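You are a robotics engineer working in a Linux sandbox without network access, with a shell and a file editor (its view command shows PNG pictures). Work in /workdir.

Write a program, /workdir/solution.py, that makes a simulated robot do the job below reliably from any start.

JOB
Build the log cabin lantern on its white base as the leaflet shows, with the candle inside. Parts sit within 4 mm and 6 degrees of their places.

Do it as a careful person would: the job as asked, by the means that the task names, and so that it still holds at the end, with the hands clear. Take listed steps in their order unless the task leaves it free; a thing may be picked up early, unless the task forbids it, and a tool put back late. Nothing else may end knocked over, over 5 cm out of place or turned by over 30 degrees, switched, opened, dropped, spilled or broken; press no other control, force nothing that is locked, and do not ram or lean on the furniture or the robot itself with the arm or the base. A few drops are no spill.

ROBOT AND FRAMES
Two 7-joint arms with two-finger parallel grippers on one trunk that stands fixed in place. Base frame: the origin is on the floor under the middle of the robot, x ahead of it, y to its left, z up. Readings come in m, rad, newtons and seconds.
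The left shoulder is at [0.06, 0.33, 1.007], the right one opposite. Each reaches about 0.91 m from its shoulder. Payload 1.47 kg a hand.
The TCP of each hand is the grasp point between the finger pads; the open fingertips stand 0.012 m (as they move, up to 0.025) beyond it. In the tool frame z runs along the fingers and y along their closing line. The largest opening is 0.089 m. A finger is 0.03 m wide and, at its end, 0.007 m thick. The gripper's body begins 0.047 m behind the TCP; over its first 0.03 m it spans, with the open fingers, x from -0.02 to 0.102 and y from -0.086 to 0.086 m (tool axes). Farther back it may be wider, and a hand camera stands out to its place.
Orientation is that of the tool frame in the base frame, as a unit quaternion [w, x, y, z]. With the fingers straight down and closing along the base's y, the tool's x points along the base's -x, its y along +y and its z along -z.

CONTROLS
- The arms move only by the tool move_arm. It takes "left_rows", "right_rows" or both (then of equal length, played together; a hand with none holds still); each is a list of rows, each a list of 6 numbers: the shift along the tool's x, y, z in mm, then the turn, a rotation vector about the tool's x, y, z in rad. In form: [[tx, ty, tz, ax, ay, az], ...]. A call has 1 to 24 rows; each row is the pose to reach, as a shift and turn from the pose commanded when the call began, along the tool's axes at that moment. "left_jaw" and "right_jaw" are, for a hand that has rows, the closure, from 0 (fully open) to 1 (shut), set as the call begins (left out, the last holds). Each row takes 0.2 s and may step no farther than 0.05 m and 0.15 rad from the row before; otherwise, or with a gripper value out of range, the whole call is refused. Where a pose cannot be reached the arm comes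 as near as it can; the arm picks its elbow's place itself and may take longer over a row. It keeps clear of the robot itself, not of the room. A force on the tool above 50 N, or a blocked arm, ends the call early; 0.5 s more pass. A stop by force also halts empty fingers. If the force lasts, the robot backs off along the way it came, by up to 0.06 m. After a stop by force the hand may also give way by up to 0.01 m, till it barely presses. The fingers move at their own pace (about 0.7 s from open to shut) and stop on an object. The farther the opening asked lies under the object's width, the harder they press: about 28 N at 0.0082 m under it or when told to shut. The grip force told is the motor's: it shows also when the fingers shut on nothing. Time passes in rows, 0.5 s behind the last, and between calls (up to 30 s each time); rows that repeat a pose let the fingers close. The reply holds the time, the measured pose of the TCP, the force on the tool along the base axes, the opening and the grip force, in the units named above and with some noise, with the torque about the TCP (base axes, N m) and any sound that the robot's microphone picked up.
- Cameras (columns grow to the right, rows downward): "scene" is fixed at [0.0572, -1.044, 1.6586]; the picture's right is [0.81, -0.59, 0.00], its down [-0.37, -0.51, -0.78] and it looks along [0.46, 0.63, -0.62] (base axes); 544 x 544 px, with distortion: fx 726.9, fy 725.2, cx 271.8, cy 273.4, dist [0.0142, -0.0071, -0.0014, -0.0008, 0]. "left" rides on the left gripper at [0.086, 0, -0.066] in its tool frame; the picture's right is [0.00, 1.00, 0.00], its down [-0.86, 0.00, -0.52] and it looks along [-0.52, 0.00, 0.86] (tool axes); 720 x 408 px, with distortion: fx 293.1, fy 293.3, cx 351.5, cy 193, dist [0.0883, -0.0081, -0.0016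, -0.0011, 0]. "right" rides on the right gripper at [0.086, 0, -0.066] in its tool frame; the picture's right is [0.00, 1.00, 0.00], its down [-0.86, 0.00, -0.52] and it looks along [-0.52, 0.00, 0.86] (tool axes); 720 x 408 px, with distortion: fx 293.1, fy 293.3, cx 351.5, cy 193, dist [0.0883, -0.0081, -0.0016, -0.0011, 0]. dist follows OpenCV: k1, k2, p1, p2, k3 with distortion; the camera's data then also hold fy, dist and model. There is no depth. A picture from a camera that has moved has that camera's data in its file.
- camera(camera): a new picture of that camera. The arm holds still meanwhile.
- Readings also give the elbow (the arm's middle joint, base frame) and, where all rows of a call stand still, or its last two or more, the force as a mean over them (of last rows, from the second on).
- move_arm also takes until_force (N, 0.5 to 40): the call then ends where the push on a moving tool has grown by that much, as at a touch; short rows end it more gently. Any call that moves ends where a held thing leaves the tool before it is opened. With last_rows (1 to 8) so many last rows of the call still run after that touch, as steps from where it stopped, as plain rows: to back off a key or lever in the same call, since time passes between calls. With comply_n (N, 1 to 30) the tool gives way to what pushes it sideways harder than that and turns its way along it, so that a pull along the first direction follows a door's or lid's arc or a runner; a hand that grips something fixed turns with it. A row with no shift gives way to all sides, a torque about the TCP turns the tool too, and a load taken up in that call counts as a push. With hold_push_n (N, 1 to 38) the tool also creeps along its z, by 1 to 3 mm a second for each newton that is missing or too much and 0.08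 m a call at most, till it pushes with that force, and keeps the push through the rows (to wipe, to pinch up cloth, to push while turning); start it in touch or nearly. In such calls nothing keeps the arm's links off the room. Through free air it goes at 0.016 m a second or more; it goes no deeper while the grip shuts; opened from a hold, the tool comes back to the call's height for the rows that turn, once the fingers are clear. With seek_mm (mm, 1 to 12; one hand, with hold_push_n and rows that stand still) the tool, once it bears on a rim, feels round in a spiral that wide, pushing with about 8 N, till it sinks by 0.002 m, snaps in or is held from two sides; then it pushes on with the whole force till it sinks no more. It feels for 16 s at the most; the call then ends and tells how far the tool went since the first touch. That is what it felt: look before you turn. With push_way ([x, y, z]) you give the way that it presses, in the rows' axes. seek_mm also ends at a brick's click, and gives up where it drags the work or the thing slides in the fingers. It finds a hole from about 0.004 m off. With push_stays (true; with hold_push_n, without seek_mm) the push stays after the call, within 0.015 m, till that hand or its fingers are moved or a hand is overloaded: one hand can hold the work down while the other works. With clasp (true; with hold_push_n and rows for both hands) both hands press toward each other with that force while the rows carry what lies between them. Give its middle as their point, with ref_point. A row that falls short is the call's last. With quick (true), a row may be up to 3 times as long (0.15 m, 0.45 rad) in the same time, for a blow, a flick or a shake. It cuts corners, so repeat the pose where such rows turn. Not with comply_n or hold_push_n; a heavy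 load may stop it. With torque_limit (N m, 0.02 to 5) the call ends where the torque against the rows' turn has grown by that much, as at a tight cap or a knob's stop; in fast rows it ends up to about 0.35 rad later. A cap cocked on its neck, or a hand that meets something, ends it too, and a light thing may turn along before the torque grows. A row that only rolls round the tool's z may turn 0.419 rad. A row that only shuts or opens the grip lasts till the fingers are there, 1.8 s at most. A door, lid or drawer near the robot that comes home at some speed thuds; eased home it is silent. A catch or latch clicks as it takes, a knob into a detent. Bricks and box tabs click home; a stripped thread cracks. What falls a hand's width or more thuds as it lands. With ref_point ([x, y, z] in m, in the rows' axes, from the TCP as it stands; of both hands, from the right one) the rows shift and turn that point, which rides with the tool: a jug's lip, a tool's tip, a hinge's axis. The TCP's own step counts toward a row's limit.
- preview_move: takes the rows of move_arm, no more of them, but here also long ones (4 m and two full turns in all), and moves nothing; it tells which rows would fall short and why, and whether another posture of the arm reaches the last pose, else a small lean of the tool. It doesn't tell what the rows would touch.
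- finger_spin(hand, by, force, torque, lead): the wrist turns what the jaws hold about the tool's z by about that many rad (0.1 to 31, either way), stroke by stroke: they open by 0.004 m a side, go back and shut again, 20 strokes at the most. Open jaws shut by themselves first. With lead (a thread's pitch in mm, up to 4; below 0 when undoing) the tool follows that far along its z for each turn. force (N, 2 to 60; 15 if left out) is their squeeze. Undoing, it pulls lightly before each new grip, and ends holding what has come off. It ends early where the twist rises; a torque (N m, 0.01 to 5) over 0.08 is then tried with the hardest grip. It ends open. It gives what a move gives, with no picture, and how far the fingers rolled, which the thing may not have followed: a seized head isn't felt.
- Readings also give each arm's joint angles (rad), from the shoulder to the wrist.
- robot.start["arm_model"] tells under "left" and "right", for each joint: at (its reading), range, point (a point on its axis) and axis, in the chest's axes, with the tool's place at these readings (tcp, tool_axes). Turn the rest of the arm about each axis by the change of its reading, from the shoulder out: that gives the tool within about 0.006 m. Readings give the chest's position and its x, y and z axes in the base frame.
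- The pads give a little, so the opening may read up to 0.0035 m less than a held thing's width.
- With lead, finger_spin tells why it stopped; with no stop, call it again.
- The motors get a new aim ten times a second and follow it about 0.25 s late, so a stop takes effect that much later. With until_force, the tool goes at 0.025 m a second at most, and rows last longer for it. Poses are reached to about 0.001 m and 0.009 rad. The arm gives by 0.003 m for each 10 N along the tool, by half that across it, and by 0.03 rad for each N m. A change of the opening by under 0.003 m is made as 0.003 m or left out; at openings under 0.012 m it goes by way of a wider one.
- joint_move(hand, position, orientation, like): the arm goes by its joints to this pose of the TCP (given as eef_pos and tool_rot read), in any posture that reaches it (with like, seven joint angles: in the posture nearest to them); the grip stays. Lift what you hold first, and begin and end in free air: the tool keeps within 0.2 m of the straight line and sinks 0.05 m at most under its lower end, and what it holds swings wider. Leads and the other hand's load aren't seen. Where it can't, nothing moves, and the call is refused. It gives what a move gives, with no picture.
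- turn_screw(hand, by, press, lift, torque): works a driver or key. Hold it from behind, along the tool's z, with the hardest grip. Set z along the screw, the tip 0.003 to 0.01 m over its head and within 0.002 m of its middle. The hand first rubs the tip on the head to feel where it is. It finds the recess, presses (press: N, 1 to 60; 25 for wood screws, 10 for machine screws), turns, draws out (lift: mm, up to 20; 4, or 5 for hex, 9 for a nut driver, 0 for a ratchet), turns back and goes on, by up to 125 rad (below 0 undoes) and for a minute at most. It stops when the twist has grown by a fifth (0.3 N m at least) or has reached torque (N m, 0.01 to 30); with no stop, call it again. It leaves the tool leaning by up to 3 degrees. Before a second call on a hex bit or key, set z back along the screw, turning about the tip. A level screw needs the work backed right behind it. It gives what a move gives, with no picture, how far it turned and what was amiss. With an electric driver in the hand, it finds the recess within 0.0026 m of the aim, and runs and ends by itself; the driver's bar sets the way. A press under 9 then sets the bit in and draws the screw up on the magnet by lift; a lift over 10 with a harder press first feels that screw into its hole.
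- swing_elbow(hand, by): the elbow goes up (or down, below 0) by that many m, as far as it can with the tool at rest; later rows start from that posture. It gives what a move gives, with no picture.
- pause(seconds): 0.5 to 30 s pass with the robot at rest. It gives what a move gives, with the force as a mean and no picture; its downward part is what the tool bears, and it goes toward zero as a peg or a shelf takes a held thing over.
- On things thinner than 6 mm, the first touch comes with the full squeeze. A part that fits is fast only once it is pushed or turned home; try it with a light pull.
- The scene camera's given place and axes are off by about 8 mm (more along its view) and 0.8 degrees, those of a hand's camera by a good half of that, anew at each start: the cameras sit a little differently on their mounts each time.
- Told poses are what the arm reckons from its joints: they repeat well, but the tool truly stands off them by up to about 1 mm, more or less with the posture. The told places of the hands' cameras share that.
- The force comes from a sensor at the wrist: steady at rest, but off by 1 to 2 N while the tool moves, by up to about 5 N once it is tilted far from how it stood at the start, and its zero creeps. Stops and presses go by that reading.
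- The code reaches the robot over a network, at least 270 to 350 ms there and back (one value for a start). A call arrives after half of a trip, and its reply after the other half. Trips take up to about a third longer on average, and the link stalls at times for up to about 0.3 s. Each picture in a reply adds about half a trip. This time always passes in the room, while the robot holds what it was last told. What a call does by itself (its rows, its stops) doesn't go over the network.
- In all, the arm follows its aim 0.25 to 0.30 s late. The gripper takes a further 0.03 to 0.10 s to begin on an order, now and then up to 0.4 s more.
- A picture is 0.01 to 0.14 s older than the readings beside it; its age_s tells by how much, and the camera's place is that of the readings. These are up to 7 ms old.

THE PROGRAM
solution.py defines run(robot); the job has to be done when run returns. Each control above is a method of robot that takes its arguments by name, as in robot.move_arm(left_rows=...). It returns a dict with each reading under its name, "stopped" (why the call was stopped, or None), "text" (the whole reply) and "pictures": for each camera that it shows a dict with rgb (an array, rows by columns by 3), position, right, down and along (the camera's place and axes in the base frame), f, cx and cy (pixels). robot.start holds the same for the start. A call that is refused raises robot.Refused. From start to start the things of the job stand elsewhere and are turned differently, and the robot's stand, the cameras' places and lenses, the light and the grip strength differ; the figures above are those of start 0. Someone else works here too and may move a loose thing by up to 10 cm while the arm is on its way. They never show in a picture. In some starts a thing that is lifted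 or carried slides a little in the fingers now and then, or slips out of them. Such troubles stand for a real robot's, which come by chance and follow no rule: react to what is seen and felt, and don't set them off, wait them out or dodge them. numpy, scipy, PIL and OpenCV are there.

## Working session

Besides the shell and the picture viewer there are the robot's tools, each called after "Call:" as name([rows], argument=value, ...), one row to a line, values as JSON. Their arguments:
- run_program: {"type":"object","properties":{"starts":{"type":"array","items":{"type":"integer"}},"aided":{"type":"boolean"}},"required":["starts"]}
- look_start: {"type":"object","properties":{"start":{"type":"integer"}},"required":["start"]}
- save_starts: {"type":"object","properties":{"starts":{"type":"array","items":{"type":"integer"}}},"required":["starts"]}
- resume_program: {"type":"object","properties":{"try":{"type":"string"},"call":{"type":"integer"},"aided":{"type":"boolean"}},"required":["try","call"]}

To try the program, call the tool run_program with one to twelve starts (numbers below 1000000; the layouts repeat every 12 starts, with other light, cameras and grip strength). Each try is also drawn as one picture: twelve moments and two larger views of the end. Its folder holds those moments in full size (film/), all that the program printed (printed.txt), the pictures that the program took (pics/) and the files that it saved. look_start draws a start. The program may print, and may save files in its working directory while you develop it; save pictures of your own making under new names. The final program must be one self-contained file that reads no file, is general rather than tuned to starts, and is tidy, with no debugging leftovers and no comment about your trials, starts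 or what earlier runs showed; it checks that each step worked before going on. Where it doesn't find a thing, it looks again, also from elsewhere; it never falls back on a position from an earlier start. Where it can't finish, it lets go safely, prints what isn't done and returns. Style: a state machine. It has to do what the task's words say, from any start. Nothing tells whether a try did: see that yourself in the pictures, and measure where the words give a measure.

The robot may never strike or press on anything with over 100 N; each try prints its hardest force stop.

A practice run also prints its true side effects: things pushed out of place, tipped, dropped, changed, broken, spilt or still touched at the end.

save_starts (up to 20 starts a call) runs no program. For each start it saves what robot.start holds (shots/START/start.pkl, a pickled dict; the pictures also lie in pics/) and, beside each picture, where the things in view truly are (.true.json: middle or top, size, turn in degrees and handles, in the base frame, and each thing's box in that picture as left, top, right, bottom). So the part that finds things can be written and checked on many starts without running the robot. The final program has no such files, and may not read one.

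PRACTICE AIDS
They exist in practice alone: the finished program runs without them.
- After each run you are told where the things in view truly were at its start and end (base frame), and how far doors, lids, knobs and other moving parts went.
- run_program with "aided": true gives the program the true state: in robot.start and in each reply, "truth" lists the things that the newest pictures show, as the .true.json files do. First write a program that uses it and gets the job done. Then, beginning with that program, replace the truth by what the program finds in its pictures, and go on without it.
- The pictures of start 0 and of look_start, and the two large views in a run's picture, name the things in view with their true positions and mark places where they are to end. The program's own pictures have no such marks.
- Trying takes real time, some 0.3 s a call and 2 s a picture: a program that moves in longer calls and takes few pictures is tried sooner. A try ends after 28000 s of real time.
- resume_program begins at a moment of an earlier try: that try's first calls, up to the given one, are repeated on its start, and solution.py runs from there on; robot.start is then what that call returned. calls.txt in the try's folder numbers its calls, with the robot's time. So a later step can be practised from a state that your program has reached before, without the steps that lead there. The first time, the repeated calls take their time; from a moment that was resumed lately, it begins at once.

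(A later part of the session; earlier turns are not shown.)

Call:
run_program(starts=[12,16,18,19])

```text
start 12: the program ran to its end; ended at 331 s after 82 calls; force stops 0; side effects: none; picture: runs/026_start12/film.png
truly, at the start (base frame, m): cabin base middle [0.71, -0.048, 0.755], turned -88.0 degrees; battery candle middle [0.553, 0.07, 0.758], turned -73.0 degrees; long dark log middle [0.65, 0.216, 0.751], turned -95.0 degrees; long dark log middle [0.792, 0.249, 0.751], turned -91.0 degrees; short log middle [0.579, -0.231, 0.751], turned -1.0 degrees; short log middle [0.583, -0.29, 0.751], turned -2.0 degrees; long pale log middle [0.534, 0.221, 0.751], turned -83.0 degrees; long pale log middle [0.702, 0.228, 0.751], turned -89.0 degrees; short log middle [0.594, -0.353, 0.751], turned 10.0 degrees; short log middle [0.584, -0.41, 0.751], turned -1.0 degrees; long pale log middle [0.589, 0.235, 0.751], turned -90.0 degrees; long pale log middle [0.747, 0.216, 0.751], turned -89.0 degrees; gable middle [0.643, 0.364, 0.773], turned 3.0 degrees; gable middle [0.766, -0.523, 0.773], turned 20.0 degrees; ridge beam middle [0.918, -0.34, 0.76], turned -83.0 degrees; roof board middle [0.542, -0.084, 0.751], turned -88.0 degrees
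truly, at the end (base frame, m): cabin base middle [0.71, -0.048, 0.755], turned -88.0 degrees; battery candle middle [0.553, 0.07, 0.758], turned -73.0 degrees; long dark log middle [0.65, 0.216, 0.751], turned -95.0 degrees; long dark log middle [0.792, 0.249, 0.751], turned -91.0 degrees; short log middle [0.579, -0.231, 0.751], turned -1.0 degrees; short log middle [0.583, -0.29, 0.751], turned -2.0 degrees; long pale log middle [0.534, 0.221, 0.751], turned -83.0 degrees; long pale log middle [0.702, 0.228, 0.751], turned -89.0 degrees; short log middle [0.594, -0.353, 0.751], turned 10.0 degrees; short log middle [0.584, -0.41, 0.751], turned -1.0 degrees; long pale log middle [0.589, 0.235, 0.751], turned -90.0 degrees; long pale log middle [0.747, 0.216, 0.751], turned -89.0 degrees; gable middle [0.643, 0.364, 0.773], turned 3.0 degrees; gable middle [0.766, -0.523, 0.773], turned 20.0 degrees; ridge beam middle [0.918, -0.34, 0.76], turned -83.0 degrees; roof board middle [0.542, -0.084, 0.751], turned -88.0 degrees
Stopped: not found: dark log, ridge, chimney
Not in place: candle, dark log, dark log, short log, short log, pale log, pale log, short log, short log, pale log, pale log, gable, gable, ridge, board, board, tree, tree, chimney

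start 16: the program ran to its end; ended at 330 s after 83 calls; force stops 0; side effects: none; picture: runs/026_start16/film.png
truly, at the start (base frame, m): cabin base middle [0.717, -0.036, 0.755], turned -91.0 degrees; battery candle middle [0.53, 0.078, 0.758], turned -102.0 degrees; long dark log middle [0.653, 0.235, 0.751], turned -87.0 degrees; long dark log middle [0.822, 0.265, 0.751], turned -82.0 degrees; short log middle [0.601, -0.228, 0.751], turned 9.0 degrees; short log middle [0.575, -0.28, 0.751], turned 1.0 degrees; long pale log middle [0.546, 0.215, 0.751], turned -92.0 degrees; long pale log middle [0.706, 0.234, 0.751], turned -90.0 degrees; short log middle [0.6, -0.338, 0.751], turned 12.0 degrees; short log middle [0.596, -0.405, 0.751], turned -3.0 degrees; long pale log middle [0.597, 0.237, 0.751], turned -95.0 degrees; long pale log middle [0.751, 0.235, 0.751], turned -90.0 degrees; gable middle [0.606, 0.37, 0.773], turned -4.0 degrees; gable middle [0.843, -0.51, 0.773], turned -11.0 degrees; ridge beam middle [0.916, -0.255, 0.76], turned -109.0 degrees; roof board middle [0.551, -0.084, 0.751], turned -90.0 degrees
truly, at the end (base frame, m): cabin base middle [0.717, -0.036, 0.755], turned -91.0 degrees; battery candle middle [0.53, 0.078, 0.758], turned -102.0 degrees; long dark log middle [0.653, 0.235, 0.751], turned -87.0 degrees; long dark log middle [0.822, 0.265, 0.751], turned -82.0 degrees; short log middle [0.601, -0.228, 0.751], turned 9.0 degrees; short log middle [0.575, -0.28, 0.751], turned 1.0 degrees; long pale log middle [0.546, 0.215, 0.751], turned -92.0 degrees; long pale log middle [0.706, 0.234, 0.751], turned -90.0 degrees; short log middle [0.6, -0.338, 0.751], turned 12.0 degrees; short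 log middle [0.596, -0.405, 0.751], turned -3.0 degrees; long pale log middle [0.597, 0.237, 0.751], turned -95.0 degrees; long pale log middle [0.751, 0.235, 0.751], turned -90.0 degrees; gable middle [0.606, 0.37, 0.773], turned -4.0 degrees; gable middle [0.843, -0.51, 0.773], turned -11.0 degrees; ridge beam middle [0.916, -0.255, 0.76], turned -109.0 degrees; roof board middle [0.551, -0.084, 0.751], turned -90.0 degrees
Stopped: not found: dark log, gable, ridge
Not in place: candle, dark log, dark log, short log, short log, pale log, pale log, short log, short log, pale log, pale log, gable, gable, ridge, board, board, tree, tree, chimney

start 18: the program ran to its end; ended at 336 s after 85 calls; force stops 0; side effects: none; picture: runs/026_start18/film.png
truly, at the start (base frame, m): cabin base middle [0.738, -0.025, 0.755], turned -87.0 degrees; battery candle middle [0.581, 0.064, 0.758], turned -101.0 degrees; long dark log middle [0.64, 0.238, 0.751], turned -93.0 degrees; long dark log middle [0.815, 0.259, 0.751], turned -96.0 degrees; short log middle [0.6, -0.238, 0.751], turned 4.0 degrees; short log middle [0.609, -0.29, 0.751], turned 7.0 degrees; long pale log middle [0.513, 0.171, 0.751], turned -93.0 degrees; long pale log middle [0.707, 0.24, 0.751], turned -87.0 degrees; short log middle [0.612, -0.347, 0.751], turned -3.0 degrees; short log middle [0.61, -0.415, 0.751], turned 1.0 degrees; long pale log middle [0.584, 0.244, 0.751], turned -92.0 degrees; long pale log middle [0.754, 0.253, 0.751], turned -91.0 degrees; gable middle [0.631, 0.388, 0.773], turned -15.0 degrees; gable middle [0.737, -0.481, 0.773], turned 9.0 degrees; ridge beam middle [0.829, -0.323, 0.76], turned -93.0 degrees; roof board middle [0.555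, -0.1, 0.751], turned -89.0 degrees
truly, at the end (base frame, m): cabin base middle [0.738, -0.025, 0.755], turned -87.0 degrees; battery candle middle [0.581, 0.064, 0.758], turned -101.0 degrees; long dark log middle [0.64, 0.238, 0.751], turned -93.0 degrees; long dark log middle [0.815, 0.259, 0.751], turned -96.0 degrees; short log middle [0.6, -0.238, 0.751], turned 4.0 degrees; short log middle [0.609, -0.29, 0.751], turned 7.0 degrees; long pale log middle [0.513, 0.171, 0.751], turned -93.0 degrees; long pale log middle [0.707, 0.24, 0.751], turned -87.0 degrees; short log middle [0.612, -0.347, 0.751], turned -3.0 degrees; short log middle [0.61, -0.415, 0.751], turned 1.0 degrees; long pale log middle [0.584, 0.244, 0.751], turned -92.0 degrees; long pale log middle [0.754, 0.253, 0.751], turned -91.0 degrees; gable middle [0.631, 0.388, 0.773], turned -15.0 degrees; gable middle [0.737, -0.481, 0.773], turned 9.0 degrees; ridge beam middle [0.829, -0.323, 0.76], turned -93.0 degrees; roof board middle [0.555, -0.1, 0.751], turned -89.0 degrees
Stopped: not found: dark log, ridge, chimney
Not in place: candle, dark log, dark log, short log, short log, pale log, pale log, short log, short log, pale log, pale log, gable, gable, ridge, board, board, tree, tree, chimney

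start 19: the program ran to its end; ended at 327 s after 82 calls; force stops 0; side effects: none; picture: runs/026_start19/film.png
truly, at the start (base frame, m): cabin base middle [0.721, -0.065, 0.755], turned -91.0 degrees; battery candle middle [0.575, 0.059, 0.758], turned -71.0 degrees; long dark log middle [0.654, 0.218, 0.751], turned -92.0 degrees; long dark log middle [0.819, 0.198, 0.751], turned -104.0 degrees; short log middle [0.572, -0.244, 0.751], turned -4.0 degrees; short log middle [0.6, -0.295, 0.751], turned 0.0 degrees; long pale log middle [0.545, 0.224, 0.751], turned -90.0 degrees; long pale log middle [0.698, 0.235, 0.751], turned -90.0 degrees; short log middle [0.594, -0.35, 0.751], turned 5.0 degrees; short log middle [0.596, -0.416, 0.751], turned 2.0 degrees; long pale log middle [0.593, 0.234, 0.751], turned -93.0 degrees; long pale log middle [0.75, 0.241, 0.751], turned -85.0 degrees; gable middle [0.601, 0.397, 0.773], turned -5.0 degrees; gable middle [0.759, -0.495, 0.773], turned -5.0 degrees; ridge beam middle [0.877, -0.295, 0.76], turned -69.0 degrees; roof board middle [0.553, -0.09, 0.751], turned -94.0 degrees
truly, at the end (base frame, m): cabin base middle [0.721, -0.065, 0.755], turned -91.0 degrees; battery candle middle [0.575, 0.059, 0.758], turned -71.0 degrees; long dark log middle [0.654, 0.218, 0.751], turned -92.0 degrees; long dark log middle [0.819, 0.198, 0.751], turned -104.0 degrees; short log middle [0.572, -0.244, 0.751], turned -4.0 degrees; short log middle [0.6, -0.295, 0.751], turned 0.0 degrees; long pale log middle [0.545, 0.224, 0.751], turned -90.0 degrees; long pale log middle [0.698, 0.235, 0.751], turned -90.0 degrees; short log middle [0.594, -0.35, 0.751], turned 5.0 degrees; short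 log middle [0.596, -0.416, 0.751], turned 2.0 degrees; long pale log middle [0.593, 0.234, 0.751], turned -93.0 degrees; long pale log middle [0.75, 0.241, 0.751], turned -85.0 degrees; gable middle [0.601, 0.397, 0.773], turned -5.0 degrees; gable middle [0.759, -0.495, 0.773], turned -5.0 degrees; ridge beam middle [0.877, -0.295, 0.76], turned -69.0 degrees; roof board middle [0.553, -0.09, 0.751], turned -94.0 degrees
Stopped: not found: dark log, ridge, chimney
Not in place: candle, dark log, dark log, short log, short log, pale log, pale log, short log, short log, pale log, pale log, gable, gable, ridge, board, board, tree, tree, chimney
```

```bash
cd /workdir; grep -n "FARTHEST" src/*.py; cat > w/lint.py <<'E'
import ast,collections,sys,re
src=''.join(open(f).read() for f in sorted(__import__('glob').glob('/workdir/src/*.py'))); t=ast.parse(src); c=collections.Counter()
for n in t.body:
    if isinstance(n,(ast.FunctionDef,ast.ClassDef)): c[n.name]+=1
    elif isinstance(n,ast.Assign):
        for x in ast.walk(n.targets[0]):
            if isinstance(x,ast.Name): c[x.id]+=1
print('defined twice',[k for k,v in c.items() if v>1])
for n in ast.walk(t):
    if isinstance(n,ast.ClassDef):
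        m=collections.Counter(f.name for f in n.body if isinstance(f,ast.FunctionDef)); d=[k for k,v in m.items() if v>1]
        if d: print(n.name,d)
names=set(c)|{n.name for n in ast.walk(t) if isinstance(n,ast.FunctionDef)}
print('unused',[k for k in names if len(re.findall(r'\b%s\b'%k,src))<2])
print('long',[i+1 for i,l in enumerate(src.split('\n')) if len(l)>120], 'lines',src.count('\n'))
E
python3 w/lint.py; python3 -m pyflakes solution.py 2>&1 | head -5
```

```text
src/f_search.py:7:FARTHEST = 965  # no hand reaches a part whose middle lies farther ahead
src/f_search.py:193:            refused = ~allowed(middles) | (middles[:, 0] > FARTHEST)
src/f_search.py:199:        chosen = allowed(middles) & (middles[:, 0] < FARTHEST)
src/i_job.py:8:FARTHEST = 750  # up to this x of the base, the arms reach all the seats
src/i_job.py:383:        if self.base.pose[0, 3] > FARTHEST and self.tries[self.base] < 4:
src/i_job.py:385:            self.plan, self.final = self.planner(self.base).slid(FARTHEST - 20), False
defined twice ['FARTHEST']
unused []
long [] lines 2384
python3.13: No module named pyflakes
```

```bash
cd /workdir; cat src/e_picture.py src/f_search.py
```

```text
# --------------------------------------------------------------------------------------
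# Pictures, and fitting the parts' edges to them
# --------------------------------------------------------------------------------------

TABLE = 740.0
WORK_AREA = np.array([(500, -620), (1000, -620), (1000, 560), (500, 560)])
WIDE_REACH = 7  # pixels; farther than this, edges are sought by colour instead of by contrast


def within(points, polygon, margin=0):
    """Which points lie, seen from above, that far inside an anticlockwise convex polygon."""
    outward = unit((np.roll(polygon, -1, 0) - polygon)[:, ::-1] * [1.0, -1.0])
    return np.all(points[..., :2] @ outward.T < np.sum(polygon * outward, 1) - margin, axis=-1)


@lru_cache(maxsize=None)
def pixel_rays(lens, height, width):
    """The rays of every second pixel, in the camera's frame, with z = 1."""
    fx, fy, cx, cy, *distortion = lens
    grid = np.mgrid[0:height:2, 0:width:2][::-1].reshape(2, -1).T.astype(float)
    flat = cv2.undistortPoints(grid[:, None], np.array([[fx, 0, cx], [0, fy, cy], [0, 0, 1]]),
                               np.array(distortion))[:, 0]
    return np.c_[flat, np.ones(len(flat))].reshape((height + 1) // 2, -1, 3)


def told_tool(data):
    """The tool's pose that goes with a hand camera's picture, as the robot reckons it."""
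    u, _, v = np.linalg.svd(np.c_[data["right"], data["down"], data["along"]])
    return pose(1000 * np.array(data["position"]), u @ v) @ inverse(CAMERA)


class Picture:
    """A hand camera's picture.

    `tool` and `mount` are guesses of the hand's pose and of how the camera sits off its
    place on it; `robot` lists (guess, solids) of the robot's parts that may be in view.
    """

    def __init__(self, data, tool, mount, robot):
        self.smooth = cv2.GaussianBlur(data["rgb"].astype(np.float32), (0, 0), 0.6)
        self.size = self.smooth.shape[:2]
        self.lens = (data["f"], data.get("fy", data["f"]), data["cx"], data["cy"], *data.get("dist", [0] * 5))
        self.tool, self.mount, self.robot = tool, mount, robot
        self.odds = None

    @cached_property
    def grain(self):
        """Edge directions as double angles, near full length where the edge is clear."""
        across, down = (cv2.Sobel(self.smooth, -1, *order, scale=1 / 8) for order in ((1, 0), (0, 1)))
        tensor = cv2.GaussianBlur(np.dstack([(across * across).sum(2), (down * down).sum(2),
                                             (across * down).sum(2)]), (0, 0), 0.9)
        xx, yy, xy = tensor.transpose(2, 0, 1)
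        return np.dstack([xx - yy, 2 * xy]) / (xx + yy + 60)[..., None]

    @property
    def pose(self):
        return self.tool.pose @ self.mount.local @ CAMERA

    @property
    def rays(self):
        return pixel_rays(self.lens, *self.size)

    def project(self, points):
        """Pixels of points given in the camera's frame, and which of them are in view."""
        fx, fy, cx, cy, k1, k2, p1, p2, k3 = self.lens
        depth = np.maximum(points[..., 2], 1)
        x, y = points[..., 0] / depth, points[..., 1] / depth
        r = np.minimum(x * x + y * y, 4)
        gain = 1 + r * (k1 + r * (k2 + r * k3))
        u = fx * (x * gain + 2 * p1 * x * y + p2 * (r + 2 * x * x)) + cx
        v = fy * (y * gain + 2 * p2 * x * y + p1 * (r + 2 * y * y)) + cy
        inside = (depth > 20) & (u > 3) & (u < self.size[1] - 4) & (v > 3) & (v < self.size[0] - 4)
        return np.stack([u, v], -1), inside

    def pixels(self, points):
        return self.project(apply(inverse(self.pose), points))

    def ground(self, height):
        """Where the rays of every second pixel meet the level plane at this height."""
        rays = self.rays @ self.pose[:3, :3].T
        return self.pose[:3, 3] + rays * (height - self.pose[2, 3]) / np.minimum(rays[..., 2:], -0.01)

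    def read_colours(self, things):
        """Sets the odds (-1 to 1) of each colour at every second pixel, judged against the grey mat."""
        logs = np.log(cv2.GaussianBlur(self.smooth, (0, 0), 0.8)[::2, ::2] + 4)
        unknown = self.render(things)[1] == MAT
        bare = unknown & (np.ptp(logs, axis=2) < 0.3) & (logs[..., 1] > 3.8)
        near, glaring = bare & within(self.ground(TABLE), WORK_AREA), logs[..., 0] > np.log(248)
        logs -= np.median(logs[near if near.sum() > 300 else bare | (bare.sum() < 300)], axis=0)
        red, blue, light = logs[..., 0] - logs[..., 1], logs[..., 2] - logs[..., 1], logs.mean(2)
        red = np.where(glaring, np.maximum(red, -0.55 * blue), red)
        grey = np.minimum(0.11 - np.abs(red), 0.12 - np.abs(blue))
        mat = (bare & (grey > 0) & (np.abs(light) < 0.35)).astype(np.float32)
        lighter = light - cv2.GaussianBlur(light * mat, (0, 0), 14) / (cv2.GaussianBlur(mat, (0, 0), 14) + 0.01)
        brown = red + blue - 0.12 * light
        margins = {MAT: [grey, (0.25 - np.abs(lighter)) / 2],
                   WHITE: [0.15 - np.abs(red), blue + 0.1, (light - 0.3) / 3],
                   PALE: [red - 0.16, -brown, 0.55 - red],
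                   DARK: [red - 0.18, brown, 0.62 - red],
                   RED: [red - 0.55, brown],
                   GREEN: [-0.09 - red],
                   CREAM: [red + 0.06, 0.2 - red, -0.06 - blue, (light + 0.35) / 3],
                   GREY: [grey, np.maximum(lighter - 0.1, -0.03) / 3, (0.65 - light) / 3],
                   BLACK: [(-0.6 - light) / 3]}
        self.odds = np.array([np.clip(np.min(margins[colour], axis=0) / 0.05, -1, 1)
                              for colour in sorted(margins)], np.float32)
        patches = ndimage.label((self.odds[[GREY, CREAM, WHITE]].max(0) > 0) & unknown)[0]
        self.odds[GREY][(patches > 0) & (np.bincount(patches.ravel())[patches] > 2000)] = -0.2

    def _solids(self, things):
        """Each solid that can hide something, with its pose in the camera's frame, a margin and its owner."""
        into = inverse(self.pose)
        for place, solids, margin, owner in ([(guess.pose, solids, 1.5, -1) for guess, solids in self.robot]
                                             + [(t.pose, t.shape.solids, -0.08, i) for i, t in enumerate(things)]):
            for solid in solids:
                yield solid, into @ place, margin, owner

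    def hidden(self, points, things):
        points = apply(inverse(self.pose), points)
        lengths, ways = np.linalg.norm(points, axis=1), unit(points)
        result = np.zeros(len(points), bool)
        for solid, place, margin, _ in self._solids(things):
            middle = apply(place, solid.middle)
            near = np.flatnonzero(~result & (middle @ middle - (ways @ middle) ** 2 < (solid.radius + 3) ** 2))
            if len(near):
                entry = solid.entry(inverse(place)[:3, 3], ways[near] @ place[:3, :3], margin)
                result[near] = entry < lengths[near] - 0.3
        return result

    def render(self, things):
        """Depth, colour and owner (an index into the things) of what is known, at every second pixel."""
        depth, colour, owner = (np.full(self.rays.shape[:2], value) for value in (np.inf, MAT, -1))
        for solid, place, margin, index in self._solids(things):
            corners = apply(place, solid.corners)
            if corners[:, 2].max() < 10:
                continue
            outline = self.project(corners)[0] / 2
            low, high = (np.clip(v, 0, 9999).astype(int) for v in (outline.min(0) - 9, outline.max(0) + 10))
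            window = np.s_[low[1]:high[1], low[0]:high[0]]
            rays = self.rays[window]
            if rays.size:
                entry = solid.entry(inverse(place)[:3, 3], rays.reshape(-1, 3) @ place[:3, :3],
                                    max(margin, 0.6)).reshape(rays.shape[:2])
                nearer = entry < depth[window]
                depth[window][nearer] = entry[nearer]
                colour[window][nearer], owner[window][nearer] = solid.colour, index
        return depth, colour, owner

    def agreement(self, things):
        """For each thing: the sum of the odds of its colours where it should show, and that area."""
        _, colour, owner = self.render(things)
        shown = (owner >= 0) & (colour != MAT)
        odds = np.take_along_axis(self.odds, colour[None], 0)[0]
        return np.array([np.bincount(owner[shown], weights, len(things)) for weights in (odds[shown], None)])

    def outlines(self, things, others=()):
        """For each thing, the indices of its edge points that should show."""
        found = []
        for thing in things:
            shape = thing.shape
            way = apply(inverse(thing.pose), self.pose[:3, 3]) - shape.points
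            left, right = np.sum(way * shape.left, 1), np.sum(way * shape.right, 1)
            index = np.flatnonzero((left * right < 0) | (shape.sharp & (left > 0) & (right > 0)))
            found.append(index[self.pixels(apply(thing.pose, shape.points[index]))[1]])
        points = np.vstack([apply(t.pose, t.shape.points[i]) for t, i in zip(things, found)])
        hidden = self.hidden(points, [*things, *(t for t in others if t not in things)])
        return [i[~h] for i, h in zip(found, np.split(hidden, np.cumsum([len(i) for i in found])))]

    def match(self, thing, index, reach):
        """Looks across each edge point for the picture's edge.

        Gives the points, how their pixels move across the edge per mm, the offsets found and weights.
        """
        place = thing.pose
        points = apply(place, thing.shape.points[index])
        pixels = self.pixels(points)[0]
        slopes = np.stack([self.pixels(points + 0.1 * axis)[0] - pixels for axis in np.eye(3)], 2) / 0.1
        along = np.einsum("nij,nj->ni", slopes, thing.shape.tangents[index] @ place[:3, :3].T)
        length, along = np.linalg.norm(along, axis=1), unit(along)
        across = along[:, ::-1] * [1, -1]
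        slopes = np.einsum("ni,nij->nj", across, slopes)
        steps = np.arange(-reach - 1, reach + 1.01, 0.5)
        line = pixels[:, None] + steps[:, None] * across[:, None]
        if reach > WIDE_REACH:
            contrast = self._colour_drops(thing, index, line, slopes)
        else:
            profile = sum(cv2.remap(self.smooth, (line + k * along[:, None]).astype(np.float32), None,
                                    cv2.INTER_CUBIC, borderMode=cv2.BORDER_REPLICATE) for k in (-1, 0, 1)) / 3
            contrast = np.linalg.norm(profile[:, 2:] - profile[:, :-2], axis=2)
        steps = steps[2:-2]
        before, here, after = contrast[:, :-2], contrast[:, 1:-1], contrast[:, 2:]
        peaks = np.where((here >= before) & (here > after), np.sqrt(here), 0) * np.exp(-1.2 * (steps / reach) ** 2)
        best = np.arange(len(index)), peaks.argmax(1)
        bow = np.minimum(before[best] - 2 * here[best] + after[best], -1e-6)
        offsets = steps[best[1]] + 0.25 * np.clip((before[best] - after[best]) / bow, -1, 1)
        weights = np.clip((here[best] - 4) / 10, 0, 1) * (peaks[best] > 0) * np.minimum(1, length / 1.5)
        return points, slopes, offsets, weights

    def _colour_drops(self, thing, index, line, slopes):
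        """Along lines across a thing's contour: how sharply its own colour ends there, going outward."""
        shape, into = thing.shape, inverse(thing.pose)
        way = apply(into, self.pose[:3, 3]) - shape.points[index]
        contour = np.sum(way * shape.left[index], 1) * np.sum(way * shape.right[index], 1) < 0
        outward = np.sign(np.sum(slopes @ into[:3, :3].T * (shape.left + shape.right)[index], 1)) * contour
        u, v = np.clip(line / 2 + 0.5, 0, np.array(self.odds.shape[:0:-1]) - 1).astype(int).transpose(2, 0, 1)
        odds = ndimage.gaussian_filter1d(self.odds[shape.edge_colours[index, None], v, u], 4, axis=1)
        return np.maximum(60 * outward[:, None] * (odds[:, :-2] - odds[:, 2:]), 0)


def leverage(frame, points, slopes):
    """How pixels move with a twist of the frame that carries the points."""
    slopes = slopes @ frame[:3, :3]
    return np.c_[slopes, np.cross(apply(inverse(frame), points), slopes)]


def fit(pictures, things, free, reaches=(5, 3, 2, 1.5, 1.5), others=()):
    """Moves the guesses in `free`, each within about its spread, till the things' edges lie on
    the pictures' edges."""
    columns = {guess: 6 * i + np.arange(6) for i, guess in enumerate(free)}
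    origins = {guess: inverse(guess.local if guess.nominal is None else guess.nominal) for guess in free}
    prior = np.concatenate(list(free.values())) ** -2.0
    for turn_number, reach in enumerate(reaches):
        if turn_number % 3 == 0:
            outlines = [picture.outlines(things, others) for picture in pictures]
        normal = np.diag(prior)
        pull = -prior * np.concatenate([to_twist(origins[guess] @ guess.local) for guess in free])
        for picture, indices in zip(pictures, outlines):
            for thing, index in zip(things, indices):
                frames = [(guess, guess.pose, 1) for guess in thing.lineage if guess is not picture.tool]
                frames += [(picture.tool, picture.tool.pose, -1)] * (picture.tool not in thing.lineage)
                frames += [(picture.mount, picture.tool.pose @ picture.mount.local, -1)]
                frames = [entry for entry in frames if entry[0] in free]
                if len(index) < 5 or not frames:
                    continue
                points, slopes, offsets, weights = picture.match(thing, index, reach)
                weights = weights / (1 + (offsets / (0.3 * reach)) ** 2)
                rows = np.hstack([sign * leverage(frame, points, slopes) for _, frame, sign in frames])
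                used = np.concatenate([columns[guess] for guess, _, _ in frames])
                normal[np.ix_(used, used)] += rows.T @ (rows * weights[:, None])
                pull[used] += rows.T @ (weights * offsets)
        step = np.linalg.solve(normal, pull)
        for guess in free:
            guess.local = guess.local @ from_twist(step[columns[guess]])


# --------------------------------------------------------------------------------------
# Finding parts in pictures
# --------------------------------------------------------------------------------------

FARTHEST = 965  # no hand reaches a part whose middle lies farther ahead
LOOK_ALIKES = {"pale log": "short log", "short log": "pale log"}


def ground_votes(pictures, colour):
    """A grid over the table, and in how many pictures each cell has this colour."""
    cells = np.mgrid[200:1400:4, -1100:1100:4].transpose(1, 2, 0)
    votes = np.zeros(cells.shape[:2], int)
    for picture in pictures:
        pixels, inside = picture.pixels(np.dstack([cells, np.full(votes.shape, TABLE)]))
        u, v = (pixels[inside] / 2).astype(int).T
        votes[inside] += picture.odds[colour, v, u] > 0.5
    return cells, votes


def largest_patch(cells, chosen, counted):
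    """The convex outline of the connected patch of chosen cells that has most counted ones."""
    labels, _ = ndimage.label(ndimage.binary_opening(chosen, iterations=2))
< truncated lines 270-332 >
...orm(other.middle - thing.middle) < other.shape.radius + thing.shape.radius:
            gaps = np.minimum(gaps, other.shape.distance(apply(inverse(other.pose), points)))
    contacts = points[gaps < max(gaps.min(), 0) + 1.5] - apply(thing.pose, thing.shape.skin.mean(0))
    return abs(gaps.min()) < 4.5 and (contacts @ circle(1, 0).T).max(0).min() > -5


def find_mount(picture):
    """Sets how far the camera is shifted on its hand, from the open fingers in its picture."""
    fingers = Thing("fingers", picture.tool.pose, Shape(hand_solids(WIDEST)[:4]))
    robot, picture.robot = picture.robot, []
    fit([picture], [fingers], {picture.mount: spread(4, 0.01)}, (40, 30, 20, 12, 8, 4, 3))
    picture.robot, picture.mount.nominal = robot, picture.mount.local


class Search:
    """Judges poses of a part against pictures, given the other things that are known."""

    chance = np.random.default_rng(0)

    def __init__(self, pictures, known):
        self.pictures, self.known = pictures, list(known)
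        self.drawn = [picture.render(known)[:2] for picture in pictures]

    def add(self, thing):
        self.known.append(thing)
        for picture, (depth, colour) in zip(self.pictures, self.drawn):
            new_depth, new_colour, _ = picture.render([thing])
            colour[new_depth < depth] = new_colour[new_depth < depth]
            np.minimum(depth, new_depth, out=depth)

    def colour_score(self, shape, poses, count=160):
        """How well each pose's skin matches unexplained colour, and how many views' worth of it shows.

        Grey stands out from the mat only where it faces up, and shaded white or cream looks like it.
        """
        skin, facing, colours = shape.skin[:count], shape.facing[:count], shape.colours[:count]
        total, seen = np.zeros((2, len(poses)))
        for picture, (depth, colour) in zip(self.pictures, self.drawn):
            into = (inverse(picture.pose) @ poses).astype(np.float32)
            middles = into[:, :3, :3] @ shape.middle + into[:, :3, 3]
            near = np.flatnonzero(np.all(np.abs(middles[:, :2]) < middles[:, 2:] * [1.2, 0.7] + shape.radius, 1))
            turns = into[near, :3, :3].transpose(0, 2, 1)
            points = skin.astype(np.float32) @ turns + into[near, None, :3, 3]
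            area = np.maximum(-np.sum(facing.astype(np.float32) @ turns * unit(points), 2), 0)
            area *= (colours != GREY) | (poses[near, 2, :3] @ facing.T > 0.4)
            pixels, inside = picture.project(points)
            u, v = np.where(inside[..., None], pixels / 2 + 0.5, 0).astype(int).transpose(2, 0, 1)
            gap, odds = depth[v, u] - points[..., 2], picture.odds[colours, v, u]
            explained = (colour[v, u] == colours) | (np.isin(colour[v, u], (WHITE, CREAM)) & (colours == GREY))
            odds = np.where(explained, np.where(gap < 6, -0.5, np.minimum(odds, 0.4)), odds)
            share = area * inside * (gap > -4) / (area.sum(1, keepdims=True) + 1e-6)
            total[near] += np.sum(share * odds, 1)
            seen[near] += share.sum(1)
        return total / (seen + 0.15), seen

    @staticmethod
    def _lay(shape, poses, relief):
        """Raises or lowers each pose till the part touches the height map.

        Gives the poses, and by how far each one's middle overhangs what would bear it.
        """
        points = shape.cloud[::len(shape.cloud) // 300 + 1] @ poses[:, :3, :3].transpose(0, 2, 1)
        gaps = points[..., 2] + poses[:, 2:3, 3] - relief[cells_of(points + poses[:, None, :3, 3])]
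        poses = poses.copy()
        poses[:, 2, 3] -= gaps.min(1)
        points -= (poses[:, :3, :3] @ shape.skin.mean(0))[:, None]
        slack = 6 * (gaps - gaps.min(1, keepdims=True))
        borne = np.min([(points @ way - slack).max(1) for way in circle(1, 0, sides=12)], axis=0)
        return poses, np.maximum(-borne - 5, 0)

    def _scatter(self, kind, count, lying):
        """Random poses that put a point of the part on a pixel of its colour."""
        shape, chance, rays = shape_of(kind), self.chance, []
        for picture, (depth, colour) in zip(self.pictures, self.drawn):
            spots = (picture.odds[shape.colour] > 0.6) & (colour != BLACK) & (colour != shape.colour)
            spots &= (colour == MAT) | (lying == "piled")
            ways = picture.rays[ndimage.binary_erosion(spots)] @ picture.pose[:3, :3].T
            rays.append(np.c_[np.tile(picture.pose[:3, 3], (len(ways), 1)), ways][ways[:, 2] < -0.2])
        rays = np.vstack(rays)
        if not len(rays):
            return np.zeros((0, 4, 4))
        eyes, ways = np.split(chance.choice(rays, count), 2, axis=1)
        poses = from_twists(chance.uniform(0, 2 * np.pi, (count, 1)) * np.r_[0, 0, 0, EZ])
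        if lying == "piled":
            tilts = chance.normal(size=(count, 6)) * spread(0, (40, 40, 0)) * chance.random((count, 1)) ** 2
            poses = poses @ from_twists(tilts)
        if lying != "upright":
            fallen = chance.random(count) < (0.6 if lying == "piled" else 1)
            poses[fallen] = poses[fallen] @ chance.choice(rests_of(kind), fallen.sum())
        poses[:, 2, 3] += TABLE + (lying == "piled") * 160 * chance.random(count) ** 1.5
        anchors = chance.choice(shape.skin[shape.colours == shape.colour], count)
        anchors = np.einsum("nij,nj->ni", poses[:, :3, :3], anchors) + poses[:, :3, 3]
        poses[:, :3, 3] += eyes + ways * (anchors[:, 2:] - eyes[:, 2:]) / ways[:, 2:] - anchors
        return poses

    def propose(self, kind, allowed, lying, count=4):
        """The best few distinct poses by colour, among those whose middles `allowed` accepts.

        A part may be sought lying "upright" or "fallen" on the table, or "piled" on anything.
        """
        shape, piled = shape_of(kind), lying == "piled"
        relief = ndimage.grey_erosion(ndimage.grey_closing(height_map(self.known), 5), 2) if piled else None

        def judge(poses, samples):
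            poses, overhangs = self._lay(shape, poses, relief) if piled else (poses, 0)
            middles = poses[:, :3, :3] @ shape.middle + poses[:, :3, 3]
            refused = ~allowed(middles) | (middles[:, 0] > FARTHEST)
            scores, seen = self.colour_score(shape, poses, samples)
            return poses, scores * seen / (seen + 0.5 * piled + 1e-6) - overhangs / 200 - refused

        poses = self._scatter(kind, 200000 if piled else 20000, lying)
        middles = poses[:, :3, :3] @ shape.middle + poses[:, :3, 3]
        chosen = allowed(middles) & (middles[:, 0] < FARTHEST)
        if piled:
            highest = ndimage.maximum_filter(relief, int(shape.radius))[cells_of(middles)]
            chosen &= highest > np.maximum(middles[:, 2] - 40, TABLE)
        poses = poses[chosen][:{"upright": 700, "fallen": 1500, "piled": 12000}[lying]]
        if not len(poses):
            return []
        poses, scores = judge(poses, 80)
        freedom = np.r_[1, 1, 0, np.array([2 * piled, 2 * piled, 1]) / shape.radius] * np.sqrt(shape.radius / 80)
        for size, keep in ((14, 24), (12, 20), (10, 16), (7, 12), (5, 8), (3, 5), (2, 3), (1.2, 2)) * (1 + piled):
            poses = self._distinct(shape, poses, scores, (keep + count) * (1 + 2 * piled))
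            moves = from_twists((self.chance.normal(size=(len(poses), 16, 6)) * size * freedom
                                 * (np.arange(16) > 0)[:, None]).reshape(-1, 6))
            poses = np.repeat(poses, 16, axis=0)
            middles = poses[:, :3, :3] @ shape.middle + poses[:, :3, 3]
            moves[:, :3, 3] += middles - np.einsum("nij,nj->ni", moves[:, :3, :3], middles)
            poses, scores = judge(moves @ poses, 160)
        return list(self._distinct(shape, poses[scores > 0.05], scores[scores > 0.05], count))

    @staticmethod
    def _distinct(shape, poses, scores, count):
        poses = poses[np.argsort(-scores)]
        marks = np.c_[poses[:, :3, :3] @ shape.middle + poses[:, :3, 3], 25 * poses[:, :3, 2], 25 * poses[:, 2, 0]]
        chosen, left = [], np.arange(len(poses))
        while len(left) and len(chosen) < count:
            chosen.append(left[0])
            left = left[np.linalg.norm(marks[left] - marks[left[0]], axis=1) > 6 + shape.radius / 4]
        return poses[chosen]

    def align(self, thing, sizes, pivot=None):
        """Moves a thing, by up to about twice these sizes of twist about a pivot, onto edges and colour."""
        shape, views = thing.shape, []
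        pivot = pose(shape.middle) if pivot is None else pivot
        for picture in self.pictures:
            index = picture.outlines([thing], self.known)[0]
            lengthwise = np.abs(shape.tangents[index, 0]) > 0.999
            index = np.r_[index[lengthwise][:50], index[~lengthwise][:70]]
            if len(index) > 10:
                ends = apply(thing.pose, shape.points[index] + 0.5 * np.array([[[0]], [[1]]]) * shape.tangents[index])
                x, y = unit(np.diff(picture.pixels(ends)[0], axis=0)[0]).T
                views.append((picture, shape.points[index], np.c_[y * y - x * x, -2 * x * y]))
        if not views:
            return
        twists = np.zeros((1, 6))
        for scale, children, keep in ((1, 500, 12), (0.4, 30, 8), (0.2, 30, 4), (0.1, 30, 2), (0.04, 40, 1)):
            steps = self.chance.normal(size=(len(twists), children, 6)) * (np.arange(children) > 0)[:, None]
            twists = (twists[:, None] + steps * scale * sizes).reshape(-1, 6)
            poses = thing.pose @ pivot @ from_twists(twists) @ inverse(pivot)
            edges = 0
            for picture, points, directions in views:
                into = inverse(picture.pose) @ poses
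                pixels = picture.project(points @ into[:, :3, :3].transpose(0, 2, 1) + into[:, None, :3, 3])[0]
                edges += np.sum(cv2.remap(picture.grain, pixels.astype(np.float32), None, cv2.INTER_LINEAR)
                                * directions, axis=(1, 2))
            scores = edges / sum(len(view[1]) for view in views) + 0.7 * self.colour_score(shape, poses)[0]
            scores -= 0.006 * np.sum((twists / np.maximum(sizes, 1e-6)) ** 2, 1)
            best = np.argsort(-scores)[:keep]
            twists = twists[best]
        thing.put(poses[best[0]])

    def settle(self, thing, lying):
        """Sharpens a rough pose and gives its support."""
        if lying == "piled":
            self.align(thing, spread(3, (10, 3, 3)))
        elif lying == "upright":
            self.align(thing, spread((4, 2, 0), (0, 0, 2)))
        else:
            self.align(thing, spread(1.5, (6, 1.5, 1.5)))
        sizes = spread((2, 2, 0.2), (0.1, 0.1, 2)) if lying == "upright" else spread(1.5, (8, 2, 2))
        fit(self.pictures, [thing], {thing: sizes}, (3, 2, 1.5), self.known)
        return self.support(thing)

    def find_roll(self, log):
        """A log can lie rolled by any angle: sets the one at which its ends and notches match best."""
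        def score(trial):
            total = 0
            for picture in self.pictures:
                index = picture.outlines([trial], self.known)[0]
                index = index[np.abs(trial.shape.points[index, 0]) > trial.shape.radius - 40]
                if len(index) > 3:
                    _, _, offsets, weights = picture.match(trial, index, 2)
                    total += np.sum(weights * np.exp(-(offsets / 0.9) ** 2) - 0.25)
            return total

        trials = [log]
        for roll in range(0, 180, 10):
            trials.append(Thing(log.kind, pose(-COURSE * EZ)))
            axis = trials[-1].carrier = Guess(log.pose @ pose(COURSE * EZ) @ turn(EX, roll))
            fit(self.pictures, trials[-1:], {axis: spread(1, (4, 0.5, 0.5))}, (3, 2, 1.5), self.known)
        alike = np.array([abs(trial.pose[:3, 2] @ log.pose[:3, 2]) > 0.99 for trial in trials])
        best = np.argmax([score(trial) for trial in trials] + 8 * alike)
        if not alike[best]:
            log.put(trials[best].pose)

    def collect(self, kinds, allowed, lying, hints=()):
        """Finds as many as it can of the listed kinds, best supported first, and adds them to the known.

        Where there are hints, only poses near those are tried.
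        """
        pool = [Thing(hint.kind, hint.pose) for hint in hints] or [
            Thing(kind, place) for kind in dict.fromkeys(kinds)
            for place in self.propose(kind, allowed, lying, kinds.count(kind) + (2 if lying == "upright" else 5))]
        supports = {thing: self.settle(thing, lying) for thing in pool}
        supports.update({hint: self.support(hint) for hint in hints})
        wanted, found = list(kinds), []
        for thing in sorted(supports, key=lambda t: -supports[t].worth):
            if not (supports[thing].convinces(0.1) and self.support(thing).convinces(0.1)):
                continue
            rivals = {thing: self.support(thing)}
            if LOOK_ALIKES.get(thing.kind) in wanted:
                for x in (-20, 20):
                    rival = Thing(LOOK_ALIKES[thing.kind], thing.pose @ pose(x * EX))
                    rivals[rival] = self.settle(rival, lying)
            if lying == "upright":
                rivals = {t: s for t, s in rivals.items() if allowed(apply(t.pose, 0.9 * t.shape.corners)).all()}
            else:
                rivals = {t: s for t, s in rivals.items() if at_rest(t, self.known)}
            best = max(rivals, key=lambda t: rivals[t].worth, default=None)
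            if best and best.kind in wanted and rivals[best].convinces():
                if best.kind.endswith("log"):
                    self.find_roll(best)
                wanted.remove(best.kind)
                found.append(best)
                self.add(best)
        return found

    def support(self, thing):
        """The share of its edges that the pictures bear out, its colour score, and how much of it shows."""
        hits, counts = np.zeros(2), np.zeros(2)
        for picture in self.pictures:
            index = picture.outlines([thing], self.known)[0]
            if len(index) > 5:
                _, _, offsets, weights = picture.match(thing, index, 2)
                lengthwise = (np.abs(thing.shape.tangents[index, 0]) > 0.999).astype(int)
                hits += np.bincount(lengthwise, np.minimum(2 * weights, 1) * (np.abs(offsets) < 0.9), 2)
                counts += np.bincount(lengthwise, minlength=2)
        share = np.min((hits + 10 * hits.sum() / (counts.sum() + 10)) / (counts + 10))
        colour, seen = self.colour_score(thing.shape, thing.pose[None], 600)
        return Support(share, colour[0], seen[0])


@dataclass
class Support:
    edges: float
    colour: float
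    seen: float

    @property
    def worth(self):
        return self.edges + 0.5 * self.colour

    def convinces(self, grace=0.0):
        return self.edges + grace >= 0.45 and self.worth + grace >= 0.75 and self.seen > 0.3

    @property
    def absent(self):
        return self.seen > 0.2 and self.worth < 0.5
```

```bash
cd /workdir; sed -i 's/FARTHEST/BASE_LIMIT/g' src/i_job.py; echo 'python3 w/lint.py' >> mk.sh; ./mk.sh; sed -n 22,92p src/f_search.py
```

```text
defined twice []
unused []
long [] lines 2384
def largest_patch(cells, chosen, counted):
    """The convex outline of the connected patch of chosen cells that has most counted ones."""
    labels, _ = ndimage.label(ndimage.binary_opening(chosen, iterations=2))
    sizes = np.bincount(labels[counted & (labels > 0)], minlength=1)
    if sizes.max() < 300:
        return None
    points = cells[labels == sizes.argmax()]
    return points[ConvexHull(points).vertices]


def find_mat(pictures):
    cells, votes = ground_votes(pictures, MAT)
    return largest_patch(cells, votes > 0, within(cells, WORK_AREA))


def find_leaflet(pictures, mat, known):
    """The leaflet, from the foot of the cream patch that hides the mat in every picture."""
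    cells, cream = ground_votes(pictures, CREAM)
    hidden = (ground_votes(pictures, MAT)[1] < cream / 2) & within(cells, mat)
    outline = largest_patch(cells, ndimage.binary_closing(hidden, iterations=3), cream > 0)
    if outline is None:
        return None
    outline = cv2.approxPolyDP(outline[:, None].astype(np.int32), 10, True)[:, 0]
    sides = np.roll(outline, -1, 0) - outline
    foot = sides[:, 1].argmin()
    slant = np.degrees(np.arctan2(sides[foot, 0], -sides[foot, 1]))
    leaflet = Thing("leaflet", pose((*(outline[foot] + sides[foot] / 2), TABLE)) @ turn(EZ, slant))
    places = np.array([leaflet.pose @ pose(y * EY) for y in range(-200, 201, 4)])
    scores, seen = Search(pictures, known).colour_score(leaflet.shape, places, 2500)
    leaflet.put(places[np.argmax(scores * seen)])
    fit(pictures, [leaflet], {leaflet: spread((10, 10, 0.1), (0.1, 0.1, 3))}, (12, 8, 5, 4, 3), known)
    return leaflet


def find_base(pictures, mat):
    search = Search(pictures, [])
    for _ in range(4):
        bases = [Thing("base", place) for place in search.propose("base", lambda p: within(p, mat), "upright")]
        bases += [Thing("base", base.pose @ turn(EZ, 180)) for base in bases]
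        for base in bases:
            fit(pictures, [base], {base: spread((20, 20, 0.1), (0.02, 0.02, 10))}, (30, 30, 20, 12, 8, 6))
        scores = [search.colour_score(base.shape, base.pose[None], 600)[0][0] for base in bases]
        if max(scores, default=0) > 0.55:
            return bases[np.argmax(scores)]
    return None


def cells_of(points):
    """The cells of a height map that lie under the points."""
    return tuple(np.clip((points[..., i] + 800 * i) // 2, 0, 799).astype(int) for i in (0, 1))


def height_map(things):
    heights = np.full((800, 800), TABLE)
    for thing in things:
        points = apply(thing.pose, np.vstack([thing.shape.skin, thing.shape.points]))
        np.maximum.at(heights, cells_of(points), points[:, 2])
    return heights


def at_rest(thing, others):
    """Whether the table and the other things bear a thing that lies like this."""
    points = apply(thing.pose, thing.shape.cloud)
    gaps = points[:, 2] - TABLE
    for other in others:
        if np.linalg.norm(other.middle - thing.middle) < other.shape.radius + thing.shape.radius:
            gaps = np.minimum(gaps, other.shape.distance(apply(inverse(other.pose), points)))
    contacts = points[gaps < max(gaps.min(), 0) + 1.5] - apply(thing.pose, thing.shape.skin.mean(0))
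    return abs(gaps.min()) < 4.5 and (contacts @ circle(1, 0).T).max(0).min() > -5
```

Call:
run_program(starts=[12,16,18,19])

```text
start 12: the program ran to its end; ended at 1100 s after 483 calls; force stops 0; side effects: none; picture: runs/027_start12/film.png
truly, at the start (base frame, m): cabin base middle [0.71, -0.048, 0.755], turned -88.0 degrees; battery candle middle [0.553, 0.07, 0.758], turned -73.0 degrees; long dark log middle [0.65, 0.216, 0.751], turned -95.0 degrees; long dark log middle [0.792, 0.249, 0.751], turned -91.0 degrees; short log middle [0.579, -0.231, 0.751], turned -1.0 degrees; short log middle [0.583, -0.29, 0.751], turned -2.0 degrees; long pale log middle [0.534, 0.221, 0.751], turned -83.0 degrees; long pale log middle [0.702, 0.228, 0.751], turned -89.0 degrees; short log middle [0.594, -0.353, 0.751], turned 10.0 degrees; short log middle [0.584, -0.41, 0.751], turned -1.0 degrees; long pale log middle [0.589, 0.235, 0.751], turned -90.0 degrees; long pale log middle [0.747, 0.216, 0.751], turned -89.0 degrees; gable middle [0.643, 0.364, 0.773], turned 3.0 degrees; gable middle [0.766, -0.523, 0.773], turned 20.0 degrees; ridge beam middle [0.918, -0.34, 0.76], turned -83.0 degrees; roof board middle [0.542, -0.084, 0.751], turned -88.0 degrees
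truly, at the end (base frame, m): cabin base middle [0.71, -0.048, 0.755], turned -88.0 degrees; battery candle middle [0.709, -0.023, 0.774], turned -72.0 degrees; long dark log middle [0.759, -0.022, 0.767], turned -89.0 degrees; long dark log middle [0.659, -0.025, 0.767], turned -89.0 degrees; short log middle [0.712, -0.093, 0.778], turned 2.0 degrees; long pale log middle [0.76, -0.021, 0.789], turned -88.0 degrees; long pale log middle [0.659, -0.024, 0.81], turned -88.0 degrees; short log middle [0.712, -0.093, 0.8], turned 2.0 degrees; long pale log middle [0.76, -0.021, 0.81], turned -88.0 degrees; long pale log middle [0.659, -0.025, 0.789], turned -88.0 degrees; gable middle [0.707, 0.048, 0.844], turned 2.0 degrees; gable middle [0.712, -0.093, 0.844], turned 2.0 degrees; ridge beam middle [0.709, -0.022, 0.881], turned -88.0 degrees; roof board middle [0.758, -0.02, 0.857], turned -88.0 degrees; roof board middle [0.661, -0.024, 0.857], turned -88.0 degrees; chimney middle [0.709, -0.022, 0.905], turned -105.0 degrees
The lantern is built.

start 16: the program ran to its end; ended at 1031 s after 465 calls; force stops 0; side effects: none; picture: runs/027_start16/film.png
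truly, at the start (base frame, m): cabin base middle [0.717, -0.036, 0.755], turned -91.0 degrees; battery candle middle [0.53, 0.078, 0.758], turned -102.0 degrees; long dark log middle [0.653, 0.235, 0.751], turned -87.0 degrees; long dark log middle [0.822, 0.265, 0.751], turned -82.0 degrees; short log middle [0.601, -0.228, 0.751], turned 9.0 degrees; short log middle [0.575, -0.28, 0.751], turned 1.0 degrees; long pale log middle [0.546, 0.215, 0.751], turned -92.0 degrees; long pale log middle [0.706, 0.234, 0.751], turned -90.0 degrees; short log middle [0.6, -0.338, 0.751], turned 12.0 degrees; short log middle [0.596, -0.405, 0.751], turned -3.0 degrees; long pale log middle [0.597, 0.237, 0.751], turned -95.0 degrees; long pale log middle [0.751, 0.235, 0.751], turned -90.0 degrees; gable middle [0.606, 0.37, 0.773], turned -4.0 degrees; gable middle [0.843, -0.51, 0.773], turned -11.0 degrees; ridge beam middle [0.916, -0.255, 0.76], turned -109.0 degrees; roof board middle [0.551, -0.084, 0.751], turned -90.0 degrees
truly, at the end (base frame, m): cabin base middle [0.717, -0.036, 0.755], turned -91.0 degrees; battery candle middle [0.718, -0.011, 0.774], turned -104.0 degrees; long dark log middle [0.768, -0.012, 0.767], turned -91.0 degrees; long dark log middle [0.668, -0.009, 0.767], turned -91.0 degrees; short log middle [0.72, 0.059, 0.778], turned -2.0 degrees; short log middle [0.717, -0.081, 0.778], turned -2.0 degrees; long pale log middle [0.768, -0.012, 0.81], turned -91.0 degrees; long pale log middle [0.668, -0.01, 0.81], turned -91.0 degrees; short log middle [0.717, -0.081, 0.8], turned -1.0 degrees; long pale log middle [0.769, -0.012, 0.789], turned -91.0 degrees; long pale log middle [0.668, -0.01, 0.789], turned -92.0 degrees; gable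 middle [0.72, 0.059, 0.844], turned -1.0 degrees; gable middle [0.716, -0.081, 0.844], turned -2.0 degrees; ridge beam middle [0.718, -0.01, 0.881], turned -92.0 degrees; roof board middle [0.766, -0.012, 0.857], turned -92.0 degrees; roof board middle [0.67, -0.01, 0.857], turned -92.0 degrees
The lantern is built.

start 18: the program ran to its end; ended at 989 s after 447 calls; force stops 0; side effects: none; picture: runs/027_start18/film.png
truly, at the start (base frame, m): cabin base middle [0.738, -0.025, 0.755], turned -87.0 degrees; battery candle middle [0.581, 0.064, 0.758], turned -101.0 degrees; long dark log middle [0.64, 0.238, 0.751], turned -93.0 degrees; long dark log middle [0.815, 0.259, 0.751], turned -96.0 degrees; short log middle [0.6, -0.238, 0.751], turned 4.0 degrees; short log middle [0.609, -0.29, 0.751], turned 7.0 degrees; long pale log middle [0.513, 0.171, 0.751], turned -93.0 degrees; long pale log middle [0.707, 0.24, 0.751], turned -87.0 degrees; short log middle [0.612, -0.347, 0.751], turned -3.0 degrees; short log middle [0.61, -0.415, 0.751], turned 1.0 degrees; long pale log middle [0.584, 0.244, 0.751], turned -92.0 degrees; long pale log middle [0.754, 0.253, 0.751], turned -91.0 degrees; gable middle [0.631, 0.388, 0.773], turned -15.0 degrees; gable middle [0.737, -0.481, 0.773], turned 9.0 degrees; ridge beam middle [0.829, -0.323, 0.76], turned -93.0 degrees; roof board middle [0.555, -0.1, 0.751], turned -89.0 degrees
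truly, at the end (base frame, m): cabin base middle [0.738, -0.025, 0.755], turned -87.0 degrees; battery candle middle [0.738, 0.001, 0.774], turned -99.0 degrees; long dark log middle [0.787, 0.003, 0.767], turned -87.0 degrees; long dark log middle [0.687, -0.003, 0.767], turned -87.0 degrees; short log middle [0.734, 0.07, 0.778], turned 2.0 degrees; long pale log middle [0.688, -0.002, 0.81], turned -87.0 degrees; long pale log middle [0.688, -0.002, 0.789], turned -87.0 degrees; short log middle [0.734, 0.07, 0.8], turned 2.0 degrees; long pale log middle [0.788, 0.002, 0.789], turned -87.0 degrees; long pale log middle [0.788, 0.002, 0.81], turned -87.0 degrees; gable middle [0.734, 0.071, 0.844], turned 2.0 degrees; gable middle [0.742, -0.07, 0.844], turned 2.0 degrees; ridge beam middle [0.738, 0.0, 0.881], turned -87.0 degrees; roof board middle [0.786, 0.002, 0.858], turned -87.0 degrees; roof board middle [0.69, -0.001, 0.858], turned -87.0 degrees; chimney middle [0.738, 0.0, 0.905], turned -79.0 degrees
The lantern is built.

start 19: the program ran to its end; ended at 1011 s after 468 calls; force stops 0; side effects: none; picture: runs/027_start19/film.png
truly, at the start (base frame, m): cabin base middle [0.721, -0.065, 0.755], turned -91.0 degrees; battery candle middle [0.575, 0.059, 0.758], turned -71.0 degrees; long dark log middle [0.654, 0.218, 0.751], turned -92.0 degrees; long dark log middle [0.819, 0.198, 0.751], turned -104.0 degrees; short log middle [0.572, -0.244, 0.751], turned -4.0 degrees; short log middle [0.6, -0.295, 0.751], turned 0.0 degrees; long pale log middle [0.545, 0.224, 0.751], turned -90.0 degrees; long pale log middle [0.698, 0.235, 0.751], turned -90.0 degrees; short log middle [0.594, -0.35, 0.751], turned 5.0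 degrees; short log middle [0.596, -0.416, 0.751], turned 2.0 degrees; long pale log middle [0.593, 0.234, 0.751], turned -93.0 degrees; long pale log middle [0.75, 0.241, 0.751], turned -85.0 degrees; gable middle [0.601, 0.397, 0.773], turned -5.0 degrees; gable middle [0.759, -0.495, 0.773], turned -5.0 degrees; ridge beam middle [0.877, -0.295, 0.76], turned -69.0 degrees; roof board middle [0.553, -0.09, 0.751], turned -94.0 degrees
truly, at the end (base frame, m): cabin base middle [0.721, -0.065, 0.755], turned -91.0 degrees; battery candle middle [0.722, -0.041, 0.774], turned -72.0 degrees; long dark log middle [0.772, -0.041, 0.767], turned -91.0 degrees; long dark log middle [0.672, -0.039, 0.767], turned -91.0 degrees; short log middle [0.721, -0.11, 0.778], turned -1.0 degrees; short log middle [0.724, 0.03, 0.778], turned -1.0 degrees; long pale log middle [0.773, -0.04, 0.789], turned -91.0 degrees; long pale log middle [0.672, -0.04, 0.81], turned -91.0 degrees; short log middle [0.721, -0.11, 0.8], turned 0.0 degrees; long pale log middle [0.772, -0.04, 0.81], turned -91.0 degrees; long pale log middle [0.672, -0.039, 0.789], turned -91.0 degrees; gable middle [0.724, 0.03, 0.844], turned 0.0 degrees; gable middle [0.721, -0.11, 0.844], turned 0.0 degrees; ridge beam middle [0.722, -0.041, 0.881], turned -91.0 degrees; roof board middle [0.77, -0.041, 0.858], turned -91.0 degrees; roof board middle [0.674, -0.039, 0.858], turned -91.0 degrees
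The lantern is built.
```

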